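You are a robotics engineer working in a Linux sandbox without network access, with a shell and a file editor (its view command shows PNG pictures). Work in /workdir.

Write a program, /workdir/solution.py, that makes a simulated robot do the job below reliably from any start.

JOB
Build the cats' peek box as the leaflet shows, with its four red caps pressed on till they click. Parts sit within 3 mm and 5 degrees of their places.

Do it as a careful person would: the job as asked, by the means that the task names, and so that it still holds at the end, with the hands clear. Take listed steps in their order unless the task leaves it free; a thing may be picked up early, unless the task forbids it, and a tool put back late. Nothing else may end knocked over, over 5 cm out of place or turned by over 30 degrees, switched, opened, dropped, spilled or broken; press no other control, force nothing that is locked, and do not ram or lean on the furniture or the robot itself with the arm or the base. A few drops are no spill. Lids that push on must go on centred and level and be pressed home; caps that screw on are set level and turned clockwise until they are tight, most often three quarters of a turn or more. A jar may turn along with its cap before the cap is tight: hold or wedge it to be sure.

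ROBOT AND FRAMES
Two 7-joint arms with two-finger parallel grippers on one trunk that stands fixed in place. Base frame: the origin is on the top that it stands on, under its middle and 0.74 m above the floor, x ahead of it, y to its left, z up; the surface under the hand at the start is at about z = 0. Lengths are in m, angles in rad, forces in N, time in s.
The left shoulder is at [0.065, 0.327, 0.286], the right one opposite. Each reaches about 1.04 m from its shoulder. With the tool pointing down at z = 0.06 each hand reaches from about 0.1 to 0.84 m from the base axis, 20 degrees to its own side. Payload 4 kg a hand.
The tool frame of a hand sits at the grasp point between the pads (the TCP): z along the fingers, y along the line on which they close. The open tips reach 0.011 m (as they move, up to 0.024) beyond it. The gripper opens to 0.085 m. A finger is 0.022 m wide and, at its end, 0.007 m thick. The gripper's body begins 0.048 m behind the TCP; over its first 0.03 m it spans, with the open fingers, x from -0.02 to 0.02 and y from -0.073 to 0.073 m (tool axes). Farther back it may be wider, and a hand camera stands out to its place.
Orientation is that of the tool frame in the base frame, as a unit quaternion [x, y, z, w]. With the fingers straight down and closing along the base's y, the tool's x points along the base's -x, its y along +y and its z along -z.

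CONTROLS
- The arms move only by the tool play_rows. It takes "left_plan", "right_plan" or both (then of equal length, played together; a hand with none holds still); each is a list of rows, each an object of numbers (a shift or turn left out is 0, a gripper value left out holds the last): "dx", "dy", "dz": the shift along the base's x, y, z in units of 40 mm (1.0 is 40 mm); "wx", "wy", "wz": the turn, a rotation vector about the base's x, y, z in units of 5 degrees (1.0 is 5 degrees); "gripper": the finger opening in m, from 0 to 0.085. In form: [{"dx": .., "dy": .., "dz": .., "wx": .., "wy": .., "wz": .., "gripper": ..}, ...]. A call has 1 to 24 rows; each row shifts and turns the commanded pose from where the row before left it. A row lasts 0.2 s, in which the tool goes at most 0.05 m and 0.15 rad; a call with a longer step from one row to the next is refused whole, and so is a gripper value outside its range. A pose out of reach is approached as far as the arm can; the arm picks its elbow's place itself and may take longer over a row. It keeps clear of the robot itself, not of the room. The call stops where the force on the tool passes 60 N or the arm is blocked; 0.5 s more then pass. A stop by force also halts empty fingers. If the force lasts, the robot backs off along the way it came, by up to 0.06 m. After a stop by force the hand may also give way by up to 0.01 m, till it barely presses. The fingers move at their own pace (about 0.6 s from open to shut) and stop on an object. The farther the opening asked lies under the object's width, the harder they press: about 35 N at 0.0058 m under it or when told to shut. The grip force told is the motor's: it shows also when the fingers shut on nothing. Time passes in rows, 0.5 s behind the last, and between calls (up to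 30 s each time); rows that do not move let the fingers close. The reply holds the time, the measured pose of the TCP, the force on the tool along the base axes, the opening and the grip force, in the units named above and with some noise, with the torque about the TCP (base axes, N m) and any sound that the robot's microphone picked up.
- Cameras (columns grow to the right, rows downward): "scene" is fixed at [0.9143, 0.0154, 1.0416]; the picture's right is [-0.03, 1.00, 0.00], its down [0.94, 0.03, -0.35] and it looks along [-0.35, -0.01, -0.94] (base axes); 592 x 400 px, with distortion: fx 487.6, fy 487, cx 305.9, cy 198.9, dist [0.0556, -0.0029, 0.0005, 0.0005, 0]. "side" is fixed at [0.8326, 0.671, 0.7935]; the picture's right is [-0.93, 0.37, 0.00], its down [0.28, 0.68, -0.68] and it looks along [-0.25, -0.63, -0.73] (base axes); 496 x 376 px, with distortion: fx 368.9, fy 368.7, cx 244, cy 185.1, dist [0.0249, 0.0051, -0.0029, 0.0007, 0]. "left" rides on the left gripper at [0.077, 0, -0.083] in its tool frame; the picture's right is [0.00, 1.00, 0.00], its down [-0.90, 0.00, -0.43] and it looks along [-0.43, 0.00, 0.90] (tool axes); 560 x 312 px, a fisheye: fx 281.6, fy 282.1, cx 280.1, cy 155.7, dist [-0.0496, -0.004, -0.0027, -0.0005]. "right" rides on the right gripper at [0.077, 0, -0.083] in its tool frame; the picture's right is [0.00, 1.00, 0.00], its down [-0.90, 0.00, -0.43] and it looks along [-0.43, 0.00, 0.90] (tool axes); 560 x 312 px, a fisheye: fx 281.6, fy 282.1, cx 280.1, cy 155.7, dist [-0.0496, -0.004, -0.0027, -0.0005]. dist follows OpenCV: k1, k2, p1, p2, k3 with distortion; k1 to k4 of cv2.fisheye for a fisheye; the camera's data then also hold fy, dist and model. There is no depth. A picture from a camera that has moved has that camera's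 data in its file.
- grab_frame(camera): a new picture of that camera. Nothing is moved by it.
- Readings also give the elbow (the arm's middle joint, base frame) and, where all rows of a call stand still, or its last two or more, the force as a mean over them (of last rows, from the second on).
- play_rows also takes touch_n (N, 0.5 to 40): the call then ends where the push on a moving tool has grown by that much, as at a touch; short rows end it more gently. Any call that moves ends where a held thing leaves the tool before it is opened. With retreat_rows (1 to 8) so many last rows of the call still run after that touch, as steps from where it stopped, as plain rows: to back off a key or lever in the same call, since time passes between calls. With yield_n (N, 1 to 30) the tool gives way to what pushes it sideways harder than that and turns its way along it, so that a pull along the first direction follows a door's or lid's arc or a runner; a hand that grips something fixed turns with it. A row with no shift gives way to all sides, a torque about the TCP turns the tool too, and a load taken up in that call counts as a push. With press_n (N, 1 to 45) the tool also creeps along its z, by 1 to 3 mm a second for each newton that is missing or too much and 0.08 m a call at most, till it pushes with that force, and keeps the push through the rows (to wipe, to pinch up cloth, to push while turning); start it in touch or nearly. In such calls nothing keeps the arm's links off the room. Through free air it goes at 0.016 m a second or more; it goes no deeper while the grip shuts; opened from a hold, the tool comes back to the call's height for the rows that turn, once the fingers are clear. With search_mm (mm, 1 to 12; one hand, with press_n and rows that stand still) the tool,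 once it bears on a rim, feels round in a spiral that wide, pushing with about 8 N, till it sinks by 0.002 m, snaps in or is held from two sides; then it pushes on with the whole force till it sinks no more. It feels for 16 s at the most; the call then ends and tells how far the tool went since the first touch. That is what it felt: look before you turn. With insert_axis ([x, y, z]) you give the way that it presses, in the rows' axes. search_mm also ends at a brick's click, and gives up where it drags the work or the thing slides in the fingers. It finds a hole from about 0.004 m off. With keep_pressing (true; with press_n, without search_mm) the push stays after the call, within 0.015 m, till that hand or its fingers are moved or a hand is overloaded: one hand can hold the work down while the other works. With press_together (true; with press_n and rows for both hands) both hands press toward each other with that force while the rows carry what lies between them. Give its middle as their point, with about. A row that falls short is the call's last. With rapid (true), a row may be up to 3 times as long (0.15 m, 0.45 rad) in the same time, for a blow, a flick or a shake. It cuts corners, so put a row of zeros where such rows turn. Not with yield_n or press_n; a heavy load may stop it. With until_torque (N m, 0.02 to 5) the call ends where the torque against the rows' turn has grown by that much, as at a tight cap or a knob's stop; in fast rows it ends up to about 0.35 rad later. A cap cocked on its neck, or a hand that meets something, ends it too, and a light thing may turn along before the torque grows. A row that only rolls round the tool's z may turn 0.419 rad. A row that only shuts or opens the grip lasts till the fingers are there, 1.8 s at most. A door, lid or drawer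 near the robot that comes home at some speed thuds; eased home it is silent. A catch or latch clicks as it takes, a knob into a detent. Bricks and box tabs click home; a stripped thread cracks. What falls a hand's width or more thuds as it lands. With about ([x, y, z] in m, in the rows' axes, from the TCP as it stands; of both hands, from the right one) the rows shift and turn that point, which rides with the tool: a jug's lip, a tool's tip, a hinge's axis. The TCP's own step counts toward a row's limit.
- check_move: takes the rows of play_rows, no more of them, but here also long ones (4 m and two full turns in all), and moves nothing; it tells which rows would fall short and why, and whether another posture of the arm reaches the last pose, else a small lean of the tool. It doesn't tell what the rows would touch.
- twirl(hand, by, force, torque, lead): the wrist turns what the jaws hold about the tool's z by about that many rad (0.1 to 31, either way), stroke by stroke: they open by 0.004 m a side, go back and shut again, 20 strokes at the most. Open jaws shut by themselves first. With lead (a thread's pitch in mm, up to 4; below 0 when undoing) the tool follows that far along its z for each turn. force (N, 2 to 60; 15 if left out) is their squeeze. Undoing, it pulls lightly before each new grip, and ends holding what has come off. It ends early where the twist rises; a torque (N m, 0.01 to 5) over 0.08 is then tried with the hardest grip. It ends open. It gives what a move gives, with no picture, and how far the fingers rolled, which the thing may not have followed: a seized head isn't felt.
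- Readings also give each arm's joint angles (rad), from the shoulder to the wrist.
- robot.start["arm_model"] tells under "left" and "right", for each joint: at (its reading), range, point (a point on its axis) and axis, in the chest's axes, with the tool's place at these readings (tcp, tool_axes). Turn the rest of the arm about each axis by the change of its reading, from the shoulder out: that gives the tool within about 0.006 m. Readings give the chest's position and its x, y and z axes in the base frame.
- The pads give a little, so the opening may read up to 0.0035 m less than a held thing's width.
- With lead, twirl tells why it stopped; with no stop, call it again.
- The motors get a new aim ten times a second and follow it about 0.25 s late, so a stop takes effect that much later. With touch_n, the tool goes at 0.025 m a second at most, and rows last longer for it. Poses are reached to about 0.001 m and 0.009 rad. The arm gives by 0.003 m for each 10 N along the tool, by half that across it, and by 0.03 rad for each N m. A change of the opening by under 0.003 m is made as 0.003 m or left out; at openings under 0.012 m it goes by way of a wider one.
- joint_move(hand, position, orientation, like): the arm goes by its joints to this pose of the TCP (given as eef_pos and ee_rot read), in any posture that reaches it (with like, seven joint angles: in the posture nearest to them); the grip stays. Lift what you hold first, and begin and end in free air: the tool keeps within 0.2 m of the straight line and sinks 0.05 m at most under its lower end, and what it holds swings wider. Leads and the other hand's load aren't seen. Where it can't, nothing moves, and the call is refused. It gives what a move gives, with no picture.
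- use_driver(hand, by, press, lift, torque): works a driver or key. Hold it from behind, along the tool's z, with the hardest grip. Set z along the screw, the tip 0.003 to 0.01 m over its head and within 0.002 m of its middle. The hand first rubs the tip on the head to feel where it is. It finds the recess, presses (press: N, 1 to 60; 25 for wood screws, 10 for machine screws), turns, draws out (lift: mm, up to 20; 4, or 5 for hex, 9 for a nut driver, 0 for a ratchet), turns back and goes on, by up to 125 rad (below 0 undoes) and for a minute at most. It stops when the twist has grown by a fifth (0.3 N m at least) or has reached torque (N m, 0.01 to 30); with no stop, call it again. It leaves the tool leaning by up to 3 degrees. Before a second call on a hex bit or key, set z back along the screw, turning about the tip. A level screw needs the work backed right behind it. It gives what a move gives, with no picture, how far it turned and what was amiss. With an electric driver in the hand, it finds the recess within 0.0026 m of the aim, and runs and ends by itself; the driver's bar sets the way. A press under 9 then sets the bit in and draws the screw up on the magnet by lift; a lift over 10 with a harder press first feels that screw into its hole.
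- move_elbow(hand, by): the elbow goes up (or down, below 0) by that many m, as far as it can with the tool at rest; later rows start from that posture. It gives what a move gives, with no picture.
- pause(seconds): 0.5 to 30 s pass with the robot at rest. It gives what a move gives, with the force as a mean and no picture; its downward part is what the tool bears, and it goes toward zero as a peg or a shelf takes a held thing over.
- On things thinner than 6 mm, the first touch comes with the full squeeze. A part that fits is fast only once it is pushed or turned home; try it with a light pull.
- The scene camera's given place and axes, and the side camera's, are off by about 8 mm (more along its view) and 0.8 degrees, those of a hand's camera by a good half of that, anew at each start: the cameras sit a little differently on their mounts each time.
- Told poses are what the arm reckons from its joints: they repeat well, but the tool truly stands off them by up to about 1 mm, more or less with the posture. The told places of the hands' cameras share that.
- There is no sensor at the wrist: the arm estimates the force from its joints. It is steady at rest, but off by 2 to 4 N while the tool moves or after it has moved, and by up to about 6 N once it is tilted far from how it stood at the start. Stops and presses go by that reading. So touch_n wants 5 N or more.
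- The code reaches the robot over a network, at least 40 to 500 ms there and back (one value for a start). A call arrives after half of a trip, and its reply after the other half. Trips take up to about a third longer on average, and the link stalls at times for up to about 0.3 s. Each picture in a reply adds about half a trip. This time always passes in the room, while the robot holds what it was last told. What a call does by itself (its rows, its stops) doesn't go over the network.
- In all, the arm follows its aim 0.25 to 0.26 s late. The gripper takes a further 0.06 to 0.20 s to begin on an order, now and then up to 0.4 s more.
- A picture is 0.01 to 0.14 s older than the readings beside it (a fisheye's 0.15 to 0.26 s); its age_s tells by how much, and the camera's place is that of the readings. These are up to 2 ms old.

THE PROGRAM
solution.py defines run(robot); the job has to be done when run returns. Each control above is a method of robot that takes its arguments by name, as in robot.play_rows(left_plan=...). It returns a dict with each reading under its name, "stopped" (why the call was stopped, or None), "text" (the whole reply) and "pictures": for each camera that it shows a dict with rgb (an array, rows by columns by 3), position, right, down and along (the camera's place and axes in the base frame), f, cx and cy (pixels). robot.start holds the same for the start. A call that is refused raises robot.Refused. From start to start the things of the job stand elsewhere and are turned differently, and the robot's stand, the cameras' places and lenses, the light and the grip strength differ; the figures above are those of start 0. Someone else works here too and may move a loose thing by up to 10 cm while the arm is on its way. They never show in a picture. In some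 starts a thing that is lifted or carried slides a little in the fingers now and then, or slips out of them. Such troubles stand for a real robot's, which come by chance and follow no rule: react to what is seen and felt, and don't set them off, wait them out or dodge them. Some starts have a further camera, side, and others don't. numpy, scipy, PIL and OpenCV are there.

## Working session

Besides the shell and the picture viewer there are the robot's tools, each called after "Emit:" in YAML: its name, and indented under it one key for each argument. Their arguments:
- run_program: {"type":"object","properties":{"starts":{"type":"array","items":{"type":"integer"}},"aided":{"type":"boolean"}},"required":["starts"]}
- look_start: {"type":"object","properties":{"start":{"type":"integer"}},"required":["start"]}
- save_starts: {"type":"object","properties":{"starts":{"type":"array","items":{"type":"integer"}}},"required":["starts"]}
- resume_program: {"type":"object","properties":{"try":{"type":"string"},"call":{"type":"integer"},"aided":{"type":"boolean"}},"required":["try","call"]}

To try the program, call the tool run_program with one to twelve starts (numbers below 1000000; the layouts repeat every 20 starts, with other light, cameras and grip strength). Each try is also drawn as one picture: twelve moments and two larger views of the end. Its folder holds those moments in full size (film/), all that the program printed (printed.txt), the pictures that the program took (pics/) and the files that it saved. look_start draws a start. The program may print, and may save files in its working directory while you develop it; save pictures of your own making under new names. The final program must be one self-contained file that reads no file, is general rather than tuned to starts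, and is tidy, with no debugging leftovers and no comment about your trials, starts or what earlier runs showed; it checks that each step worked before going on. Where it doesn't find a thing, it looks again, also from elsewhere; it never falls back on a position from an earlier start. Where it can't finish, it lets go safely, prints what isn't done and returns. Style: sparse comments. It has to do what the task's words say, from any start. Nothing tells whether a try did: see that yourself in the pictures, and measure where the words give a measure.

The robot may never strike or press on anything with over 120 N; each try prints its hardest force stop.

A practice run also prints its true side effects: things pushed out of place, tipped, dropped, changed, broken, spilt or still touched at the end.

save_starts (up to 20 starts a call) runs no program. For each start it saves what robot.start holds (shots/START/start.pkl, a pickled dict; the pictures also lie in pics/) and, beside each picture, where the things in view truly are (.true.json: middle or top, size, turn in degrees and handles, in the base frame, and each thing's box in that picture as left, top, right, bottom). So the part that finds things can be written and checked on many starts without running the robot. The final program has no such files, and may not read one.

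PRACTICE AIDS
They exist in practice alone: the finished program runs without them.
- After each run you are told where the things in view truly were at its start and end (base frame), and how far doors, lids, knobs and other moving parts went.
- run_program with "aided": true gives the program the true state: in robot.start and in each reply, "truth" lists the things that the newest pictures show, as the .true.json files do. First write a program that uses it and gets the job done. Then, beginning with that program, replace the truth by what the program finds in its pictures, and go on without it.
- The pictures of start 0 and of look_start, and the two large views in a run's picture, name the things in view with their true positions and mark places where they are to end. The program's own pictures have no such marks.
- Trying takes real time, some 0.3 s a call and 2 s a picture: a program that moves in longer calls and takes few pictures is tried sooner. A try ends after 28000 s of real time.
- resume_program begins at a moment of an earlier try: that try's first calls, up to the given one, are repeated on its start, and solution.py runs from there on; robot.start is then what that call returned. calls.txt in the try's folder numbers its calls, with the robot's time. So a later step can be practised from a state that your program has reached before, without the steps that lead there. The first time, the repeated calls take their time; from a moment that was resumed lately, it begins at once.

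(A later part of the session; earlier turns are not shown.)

View /workdir/v.png

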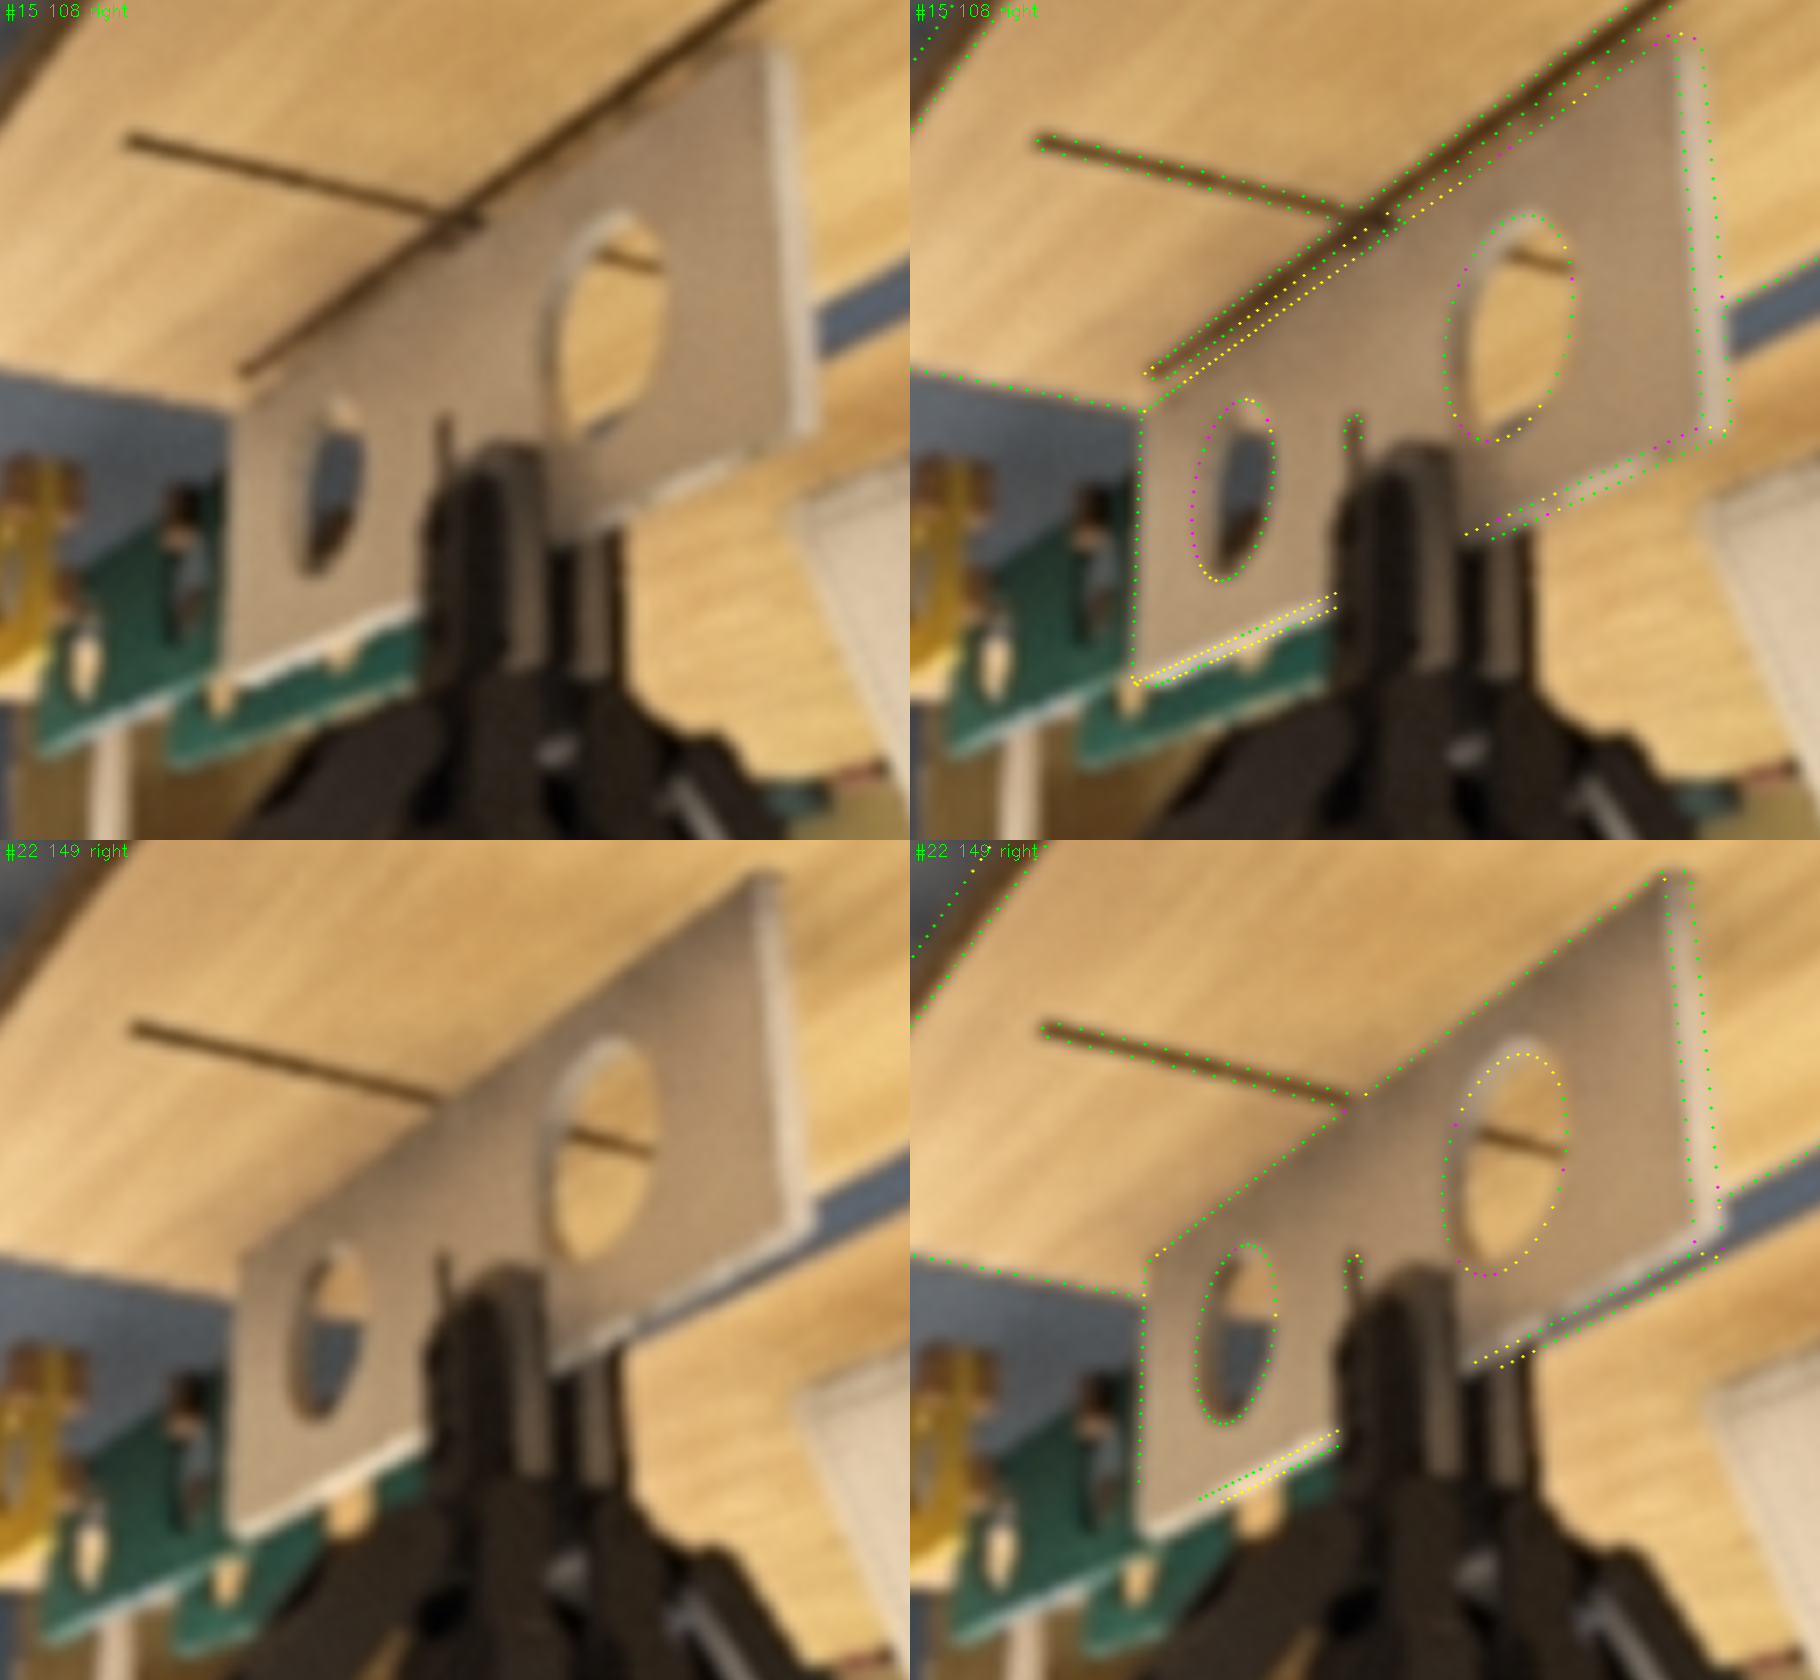

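```bash
cd /workdir && wc -l src/*.py dev/*.py && cat mk.sh
```

```text
   198 src/a_geom.py
   161 src/b_shapes.py
   241 src/c_vision.py
   199 src/d_search.py
   163 src/e_arm.py
   187 src/f_room.py
   200 src/g_find.py
   161 src/h_plan.py
   288 src/i_job.py
    50 dev/base.py
    22 dev/cam0.py
    30 dev/e1.py
    70 dev/e2.py
    38 dev/e3.py
    17 dev/fake.py
    83 dev/lib.py
    17 dev/mont.py
    33 dev/resume.py
     7 dev/show.py
    26 dev/t1.py
    15 dev/t2.py
    30 dev/t3.py
    27 dev/t4.py
    33 dev/t5.py
    19 dev/t6.py
    15 dev/t7.py
     9 dev/t8.py
    10 dev/t9.py
   125 dev/tail.py
     8 dev/truthworld.py
    23 dev/x1.py
  2505 total
#!/bin/bash
cd /workdir; if [ "$1" = final ]; then cat src/*.py > solution.py; else cat src/*.py dev/tail.py > solution.py; fi; python3 -m py_compile solution.py && rm -rf __pycache__
```

```bash
cd /workdir && cat src/a_geom.py src/b_shapes.py
```

```text
"""Builds the cats' peek box: dividers, posts, walls, lid and caps, in the leaflet's order."""
import contextlib
import functools
import itertools
import math

import cv2
import numpy as np
from scipy import ndimage, optimize
from scipy.spatial.transform import Rotation

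MM = 0.001
EX, EY, EZ = np.eye(3)
DOWN = np.diag([-1.0, 1.0, -1.0])


# ---------------------------------------------------------------- geometry

def unit(v):
    v = np.asarray(v, float)
    return v / (np.linalg.norm(v, axis=-1, keepdims=True) + 1e-12)


def rot(vec):
    return Rotation.from_rotvec(vec).as_matrix()


def rotvec(R):
    return Rotation.from_matrix(R).as_rotvec()


def turn(axis, degrees):
    return rot(np.radians(degrees) * np.asarray(axis, float))


def pose(p=(0, 0, 0), R=None):
    T = np.eye(4)
    T[:3, 3] = p
    if R is not None:
        T[:3, :3] = R
    return T


def flat(x, y, z, yaw=0.0):
    return pose((x, y, z), turn(EZ, yaw))


def inv(T):
    out = np.zeros_like(T)
    out[..., :3, :3] = np.swapaxes(T[..., :3, :3], -1, -2)
    out[..., :3, 3] = -np.einsum('...ji,...j->...i', T[..., :3, :3], T[..., :3, 3])
    out[..., 3, 3] = 1
    return out


def apply(T, points):
    return points @ np.swapaxes(T[..., :3, :3], -1, -2) + T[..., None, :3, 3]


def shifted(T, by):
    T = T.copy()
    T[..., :3, 3] += by
    return T


def nudged(T, twist):
    """Shifts T and turns it about its own origin, both in base axes."""
    return pose(T[:3, 3] + twist[:3], rot(twist[3:]) @ T[:3, :3])


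def offset(T, ref):
    return np.r_[T[:3, 3] - ref[:3, 3], rotvec(T[:3, :3] @ ref[:3, :3].T)]


def apart(T, ref):
    d = offset(T, ref)
    return np.linalg.norm(d[:3]), math.degrees(np.linalg.norm(d[3:]))


def swing(a, b):
    """The least rotation that takes direction a to direction b."""
    axis = np.cross(a, b)
    if np.linalg.norm(axis) < 1e-9:
        axis = np.cross(a, [0.3, 0.5, 0.8]) * 1e-9
    return rot(axis / np.linalg.norm(axis) * math.atan2(np.linalg.norm(axis), np.dot(a, b)))


def lean_and_yaw(R):
    lean = swing(-EZ, R[:, 2])
    level = lean.T @ R @ DOWN
    return rotvec(lean), math.atan2(level[1, 0], level[0, 0])


def tool_pose(p, yaw=0.0, lean=(0, 0, 0)):
    return pose(p, rot(lean) @ turn(EZ, yaw) @ DOWN)


class Boxes:
    """A set of oriented boxes: poses (..., n, 4, 4) and half sizes (n, 3)."""

    def __init__(self, poses, half):
        self.poses, self.half = np.asarray(poses, float), np.asarray(half, float)

    @staticmethod
    def spans(*spans):
        lo, hi = np.array(spans, float)[:, 0::2] * MM, np.array(spans, float)[:, 1::2] * MM
        return Boxes([pose(c) for c in (lo + hi) / 2], abs(hi - lo) / 2)

    @staticmethod
    def join(sets):
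        sets = list(sets)
        return Boxes(np.concatenate([s.poses for s in sets], -3), np.concatenate([s.half for s in sets]))

    def at(self, T):
        return Boxes(T[..., None, :, :] @ self.poses, self.half)

    def pick(self, which):
        return Boxes(self.poses[..., which, :, :], self.half[which])

    def corners(self):
        signs = np.array(list(itertools.product((-1, 1), repeat=3)))
        return apply(self.poses, signs * self.half[:, None])

    def grown(self, by):
        return Boxes(self.poses, self.half + by)

    def dotted(self, step):
        """Points all over the boxes."""
        grids = [itertools.product(*(np.linspace(-h, h, math.ceil(2 * h / step) + 1) for h in half))
                 for half in self.half]
        return np.concatenate([apply(T, np.array(list(grid))) for T, grid in zip(self.poses, grids)])

    def distance(self, points):
        """Signed distance of each point to the nearest box."""
        best = np.full(points.shape[:-1], np.inf)
        for T, half in zip(self.poses, self.half):
            d = abs((points - T[:3, 3]) @ T[:3, :3]) - half
            best = np.minimum(best, np.linalg.norm(np.maximum(d, 0), axis=-1) + np.minimum(d.max(-1), 0))
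        return best

    def hides(self, eye, points, slack):
        """Whether a box lies on the sight line to each point, more than slack before it."""
        rays = points - eye
        length = np.linalg.norm(rays, axis=-1)
        R = self.poses[:, :3, :3]
        start = np.einsum('nji,nj->ni', R, eye - self.poses[:, :3, 3])[:, None]
        way = (rays / length[:, None]) @ R + 1e-12
        a, b = (-self.half[:, None] - start) / way, (self.half[:, None] - start) / way
        near, far = np.minimum(a, b).max(-1), np.maximum(a, b).min(-1)
        return ((near < far) & (near > 0) & (near < length - slack)).any(0)

    def gap(self, other, limit=0.03):
        """Least separation from the boxes of other (below 0: overlap), for each leading index."""
        poses = self.poses.reshape(-1, len(self.half), 4, 4)
        best = np.full(len(poses), limit)
        local = np.einsum('bji,kabj->kabi', other.poses[:, :3, :3],
                          poses[:, :, None, :3, 3] - other.poses[:, :3, 3])
        rough = np.linalg.norm(np.maximum(abs(local) - other.half, 0), axis=-1)
        k, a, b = np.nonzero(rough - np.linalg.norm(self.half, axis=1)[:, None] < limit)
        t, ha, hb = local[k, a, b], self.half[a], other.half[b]
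        R = np.swapaxes(other.poses[b, :3, :3], 1, 2) @ poses[k, a, :3, :3]
        A = abs(R)
        gap = np.maximum((abs(t) - hb - np.einsum('nij,nj->ni', A, ha)).max(1),
                         (abs(np.einsum('nij,ni->nj', R, t)) - ha - np.einsum('nij,ni->nj', A, hb)).max(1))
        for i, j in itertools.product(range(3), repeat=2):
            i1, i2, j1, j2 = (i + 1) % 3, (i + 2) % 3, (j + 1) % 3, (j + 2) % 3
            size = np.hypot(R[:, i1, j], R[:, i2, j])
            d = (abs(t[:, i2] * R[:, i1, j] - t[:, i1] * R[:, i2, j]) - hb[:, i1] * A[:, i2, j]
                 - hb[:, i2] * A[:, i1, j] - ha[:, j1] * A[:, i, j2] - ha[:, j2] * A[:, i, j1])
            gap = np.where(size > 0.05, np.maximum(gap, d / (size + 1e-9)), gap)
        np.minimum.at(best, k, gap)
        return best.reshape(self.poses.shape[:-3])


class Relief:
    """The height of a set of boxes over the table, spread sideways by a margin."""

    CELL, CORNER, CELLS = 0.003, np.array([-0.2, -1.2]), np.array([450, 800])

    def __init__(self, boxes, margin=0.0):
        self.heights = np.zeros(self.CELLS, np.float32)
        for T, half, corners in zip(boxes.poses, boxes.half + (self.CELL / 4), boxes.corners()):
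            (i0, j0), (i1, j1) = self.index(corners.min(0) - self.CELL), self.index(corners.max(0) + self.CELL)
            grid = np.stack(np.meshgrid(np.arange(i0, i1 + 1), np.arange(j0, j1 + 1), indexing='ij'), -1)
            start = (grid * self.CELL + self.CORNER - T[:2, 3]) @ T[:2, :3]
            a, b = ((side * half - start) / (T[2, :3] + 1e-9) for side in (-1, 1))
            bottom, top = np.minimum(a, b).max(-1), np.maximum(a, b).min(-1)
            patch = self.heights[i0:i1 + 1, j0:j1 + 1]
            np.maximum(patch, np.where(bottom < top, top + T[2, 3] - self.CELL / 4, 0), out=patch)
        size = 2 * round(margin / self.CELL) + 1
        self.heights = cv2.dilate(self.heights, cv2.getStructuringElement(cv2.MORPH_ELLIPSE, (size, size)))

    def index(self, points):
        return np.clip(np.round((points[..., :2] - self.CORNER) / self.CELL).astype(int), 0, self.CELLS - 1)

    def at(self, points):
        index = self.index(points)
        return self.heights[index[..., 0], index[..., 1]]


# ---------------------------------------------------------------- shapes

HOLLOW, RIDGE, SMOOTH = range(3)


class Shape:
    """A part in mm: boxes less cuts, one turned piece about z, round holes; with the edges that it shows."""

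    def __init__(self, name, colour, solid=(), cuts=(), turned=(), holes=(), corner=0, step=3.0, turns=()):
        self.name, self.colour, self.step = name, colour, step * MM
        self.profile = np.array(turned, float).reshape(-1, 2) * MM
        rod = [(max(r for r, _ in turned), turned[0][1], turned[-1][1])] if turned else []
        self.core, self.hull = (Boxes.spans(*solid, *[square(0, 0, r * k, z0, z1) for r, z0, z1 in rod])
                                for k in (0.65, 1.0))
        self.cuts = Boxes.spans(*cuts) if cuts else None
        corners = self.hull.corners().reshape(-1, 3)
        self.lo, self.hi = corners.min(0), corners.max(0)
        self.middle = (self.lo + self.hi) / 2
        self.radius = np.linalg.norm(self.hi - self.middle)
        across = (self.lo, self.hi) if solid else np.zeros((2, 3))
        self.marks = np.array([(a[0], b[1], c[2]) for a in across for b in across for c in (self.lo, self.hi)])
        self.alike = [pose(self.middle - R @ self.middle, R) for R in (np.eye(3), *turns)]
        rows = [row for span in (*solid, *cuts) for row in self.straight_edges(span)]
        run = unit(np.diff(self.profile, axis=0))
        self.slopes = np.c_[run[:, 1], -run[:, 0]]
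        for i, (r, z) in enumerate(self.profile):
            below = self.slopes[i - 1] if i else np.array([0, 1 if solid else -1])
            above = self.slopes[i] if i < len(run) else np.array([0, 1])
            kind = HOLLOW if solid and not i else SMOOTH if below @ above > 0.9 else RIDGE
            rows += self.round_edges(z * EZ, EZ, r, below, above, kind)
        for centre, up, r in holes:
            rows += self.round_edges(np.array(centre) * MM, up, r * MM, (0, 1), (-1, 0), RIDGE)
        rows = np.array(rows)
        rows = rows[(abs(rows[:, :2] - self.middle[:2]) < (self.hi - self.middle)[:2] - corner * MM + 1e-6).any(1)]
        self.points, self.along, self.kind = rows[:, :3], rows[:, 3:6], rows[:, 12]
        self.normals = rows[:, 6:12].reshape(-1, 2, 3)
        self.filling = self.fill(holes)

    def inside(self, points):
        full = self.core.distance(points) < 0
        return full & (self.cuts.distance(points) > 0) if self.cuts else full

    def fill(self, holes):
        points = np.random.default_rng(0).uniform(self.lo, self.hi, (3000, 3))
        keep = self.core.distance(points) < 0
        for centre, up, r in holes if self.hull.half[0].min() < 4 * MM else ():
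            keep &= np.linalg.norm(np.cross(points - np.array(centre) * MM, up), axis=1) > r * MM
        return points[keep][:24]

    def straight_edges(self, span):
        ends = np.sort(np.reshape(span, (3, 2)), 1) * MM
        sides = np.array([(1, 1), (1, -1), (-1, 1), (-1, -1)])
        for a, i, j in itertools.product(range(3), (0, 1), (0, 1)):
            u, v, w = np.roll(np.eye(3), -a, 0)
            at = spaced(*ends[a], self.step)
            points = at[:, None] * u + ends[(a + 1) % 3, i] * v + ends[(a + 2) % 3, j] * w
            for p, full in zip(points, self.inside(points[:, None] + sides @ [v, w] * 0.1 * MM)):
                if full.sum() in (1, 3):
                    s = -sides[full][0] if full.sum() == 1 else sides[~full][0]
                    yield np.r_[p, u, s[0] * v, s[1] * w, RIDGE if full.sum() == 1 else HOLLOW]

    def round_edges(self, centre, up, r, first, second, kind):
        angles = spaced(0, 2 * math.pi, min(0.55, self.step / r))
        radial = np.c_[np.cos(angles), np.sin(angles), 0 * angles] @ swing(EZ, up).T
        return [np.r_[centre + r * n, np.cross(up, n), first @ np.array([n, up]), second @ np.array([n, up]), kind]
                for n in radial]

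    def facing(self, eye, which=slice(None)):
        """Which edge points an eye (..., 3) in the part's own axes could see."""
        rays = unit(eye[..., None, :] - self.points[which])
        count = (np.einsum('nkj,...nj->...nk', self.normals[which], rays) > 0.02).sum(-1)
        kind = self.kind[which]
        return np.where(kind == HOLLOW, count == 2, np.where(kind == RIDGE, count > 0, count == 1))

    def edges(self, eye):
        """Points and directions of the edges and outlines that face an eye."""
        seen = self.facing(eye)
        points, along = [self.points[seen]], [self.along[seen]]
        for a, b, n in zip(self.profile, self.profile[1:], self.slopes):
            cosine = (n @ a - n[1] * eye[2]) / (n[0] * math.hypot(eye[0], eye[1]) + 1e-12)
            for sign in (-1, 1) if abs(cosine) < 0.9 else ():
                angle = math.atan2(eye[1], eye[0]) + sign * math.acos(cosine)
                plane = np.array([(math.cos(angle), math.sin(angle), 0), EZ])
                at = spaced(0, 1, self.step / np.linalg.norm(b - a))[:, None]
                points.append((a + at * (b - a)) @ plane)
                along.append(unit(b - a) @ plane + 0 * at)
        return np.concatenate(points), np.concatenate(along)


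def misfit(shape, T, place):
    """How far a part's corners lie from those of a place, whichever way round it may sit there."""
    ways = apply(place @ np.array(shape.alike), shape.marks)
    return np.linalg.norm(apply(T, shape.marks) - ways, axis=-1).max(1).min()


def spaced(start, end, step):
    count = max(1, round((end - start) / step))
    return start + (np.arange(count) + 0.5) / count * (end - start)


def mirrored(x, y):
    return [(sx * x, sy * y) for sx, sy in ((1, 1), (-1, 1), (-1, -1), (1, -1))]


def square(x, y, half, z0, z1):
    return x - half, x + half, y - half, y + half, z0, z1


def panel(name, colour, length, height, peek_at, peek_radius, notch=None):
    return Shape(name, colour, [(-length / 2, length / 2, -2.5, 2.5, 0, height)],
                 cuts=[(-2.9, 2.9, -2.5, 2.5, *notch)] if notch else (),
                 holes=[((x, y, height / 2), unit((0, y, 0)), peek_radius) for x, y in mirrored(peek_at, 2.5)],
                 turns=[turn(axis, 180) for axis in ([EZ] if notch else [EZ, EX, EY])])


CORNERS = mirrored(97, 67)
FLOOR = Shape('floor', 'pale', [(-115, 115, -85, 85, 0, 16)],
              cuts=[square(x, y, 6.25, 4, 16) for x, y in CORNERS]
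              + [(-94.2, 94.2, -2.75, 2.75, 12, 16), (-2.75, 2.75, -64.2, 64.2, 12, 16)],
              corner=7, step=4, turns=[turn(EZ, 180)])
LID = Shape('lid', 'pale', [(-115, 115, -85, 85, 0, 6)], turned=[(10.8, 6), (10.8, 28.5), (9.8, 30)],
            holes=[((x, y, z), up, r) for places, r in ((CORNERS, 5.3), (mirrored(48, 35), 22.8))
                   for x, y in places for z, up in ((6, EZ), (0, -EZ))],
            corner=7, step=4, turns=[turn(EZ, 180)])
POST = Shape('post', 'brown', [square(0, 0, 12.7, 11.5, 69.5), square(0, 0, 5.9, 0, 11.5)],
             cuts=[(6, 12.7, -2.7, 2.7, 11.5, 69.5), (-2.7, 2.7, 6, 12.7, 11.5, 69.5)],
             turned=[(4.8, 69.5), (4.8, 82), (3.6, 84.5)], step=2.5)
CAP = Shape('cap', 'red', turned=[(11.7, 0), (11.7, 11), (11.2, 14.8), (9.2, 18.5)], holes=[((0, 0, 0), -EZ, 5.2)],
            step=2.5, turns=[turn(EZ, angle) for angle in range(30, 360, 30)])
LONG_DIVIDER = panel('long divider', 'white', 188, 61, 48, 18, (30.5, 61))
SHORT_DIVIDER = panel('short divider', 'orange', 128, 61, 34, 17, (0, 30.5))
LONG_WALL = panel('long wall', 'green', 181, 57, 45, 18)
SHORT_WALL = panel('short wall', 'yellow', 121, 57, 28, 15)
PANELS = (LONG_WALL, SHORT_WALL, SHORT_DIVIDER, LONG_DIVIDER)

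MAT_TOP = 10 * MM
HOLDERS = [(x, 279) for x in range(-125, 126, 50)]
RACK = [(105, -282 + 66 * k) for k in (-1.5, -0.5, 0.5, 1.5)]
BOARD = Shape('mat', 'blue', [(-166, 166, -421, 421, 0, 10), (87, 123, -407, -157, 10, 22)]
              + [(-140, 10, y - 5, y + 5, 10, 18) for y in (-349, -211)]
              + [(x + sx * 0.26, x + sx, y + sy - 5.7, y + sy + 5.7, 10, 25)
                 for x, y in HOLDERS for sx, sy in mirrored(11, 53)],
              cuts=[square(x, y, 6.2, 11, 22) for x, y in RACK], corner=12, step=6)


def seat(x, y, z, yaw=0):
    return flat(x * MM, y * MM, z * MM, yaw)


# The leaflet's steps: each part's seats on the floor, and the heights (mm) over them where it has to thread in.
SEATS = {LONG_DIVIDER: [seat(0, 0, 12)],
         SHORT_DIVIDER: [seat(0, 0, 12, 90)],
         POST: [seat(x, y, 4.5, 180 + 90 * k) for k, (x, y) in enumerate(CORNERS)],
         LONG_WALL: [seat(0, y, 16) for y in (-67, 67)],
         SHORT_WALL: [seat(x, 0, 16, 90) for x in (-97, 97)],
         LID: [seat(0, 0, 74)],
         CAP: [seat(x, y, 80) for x, y in CORNERS]}
GATES = {LONG_DIVIDER: (4,), SHORT_DIVIDER: (61, 30.5, 4), POST: (11.5,),
         LONG_WALL: (73, 58, 30), SHORT_WALL: (73, 58, 30), LID: (15,), CAP: (9,)}
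```

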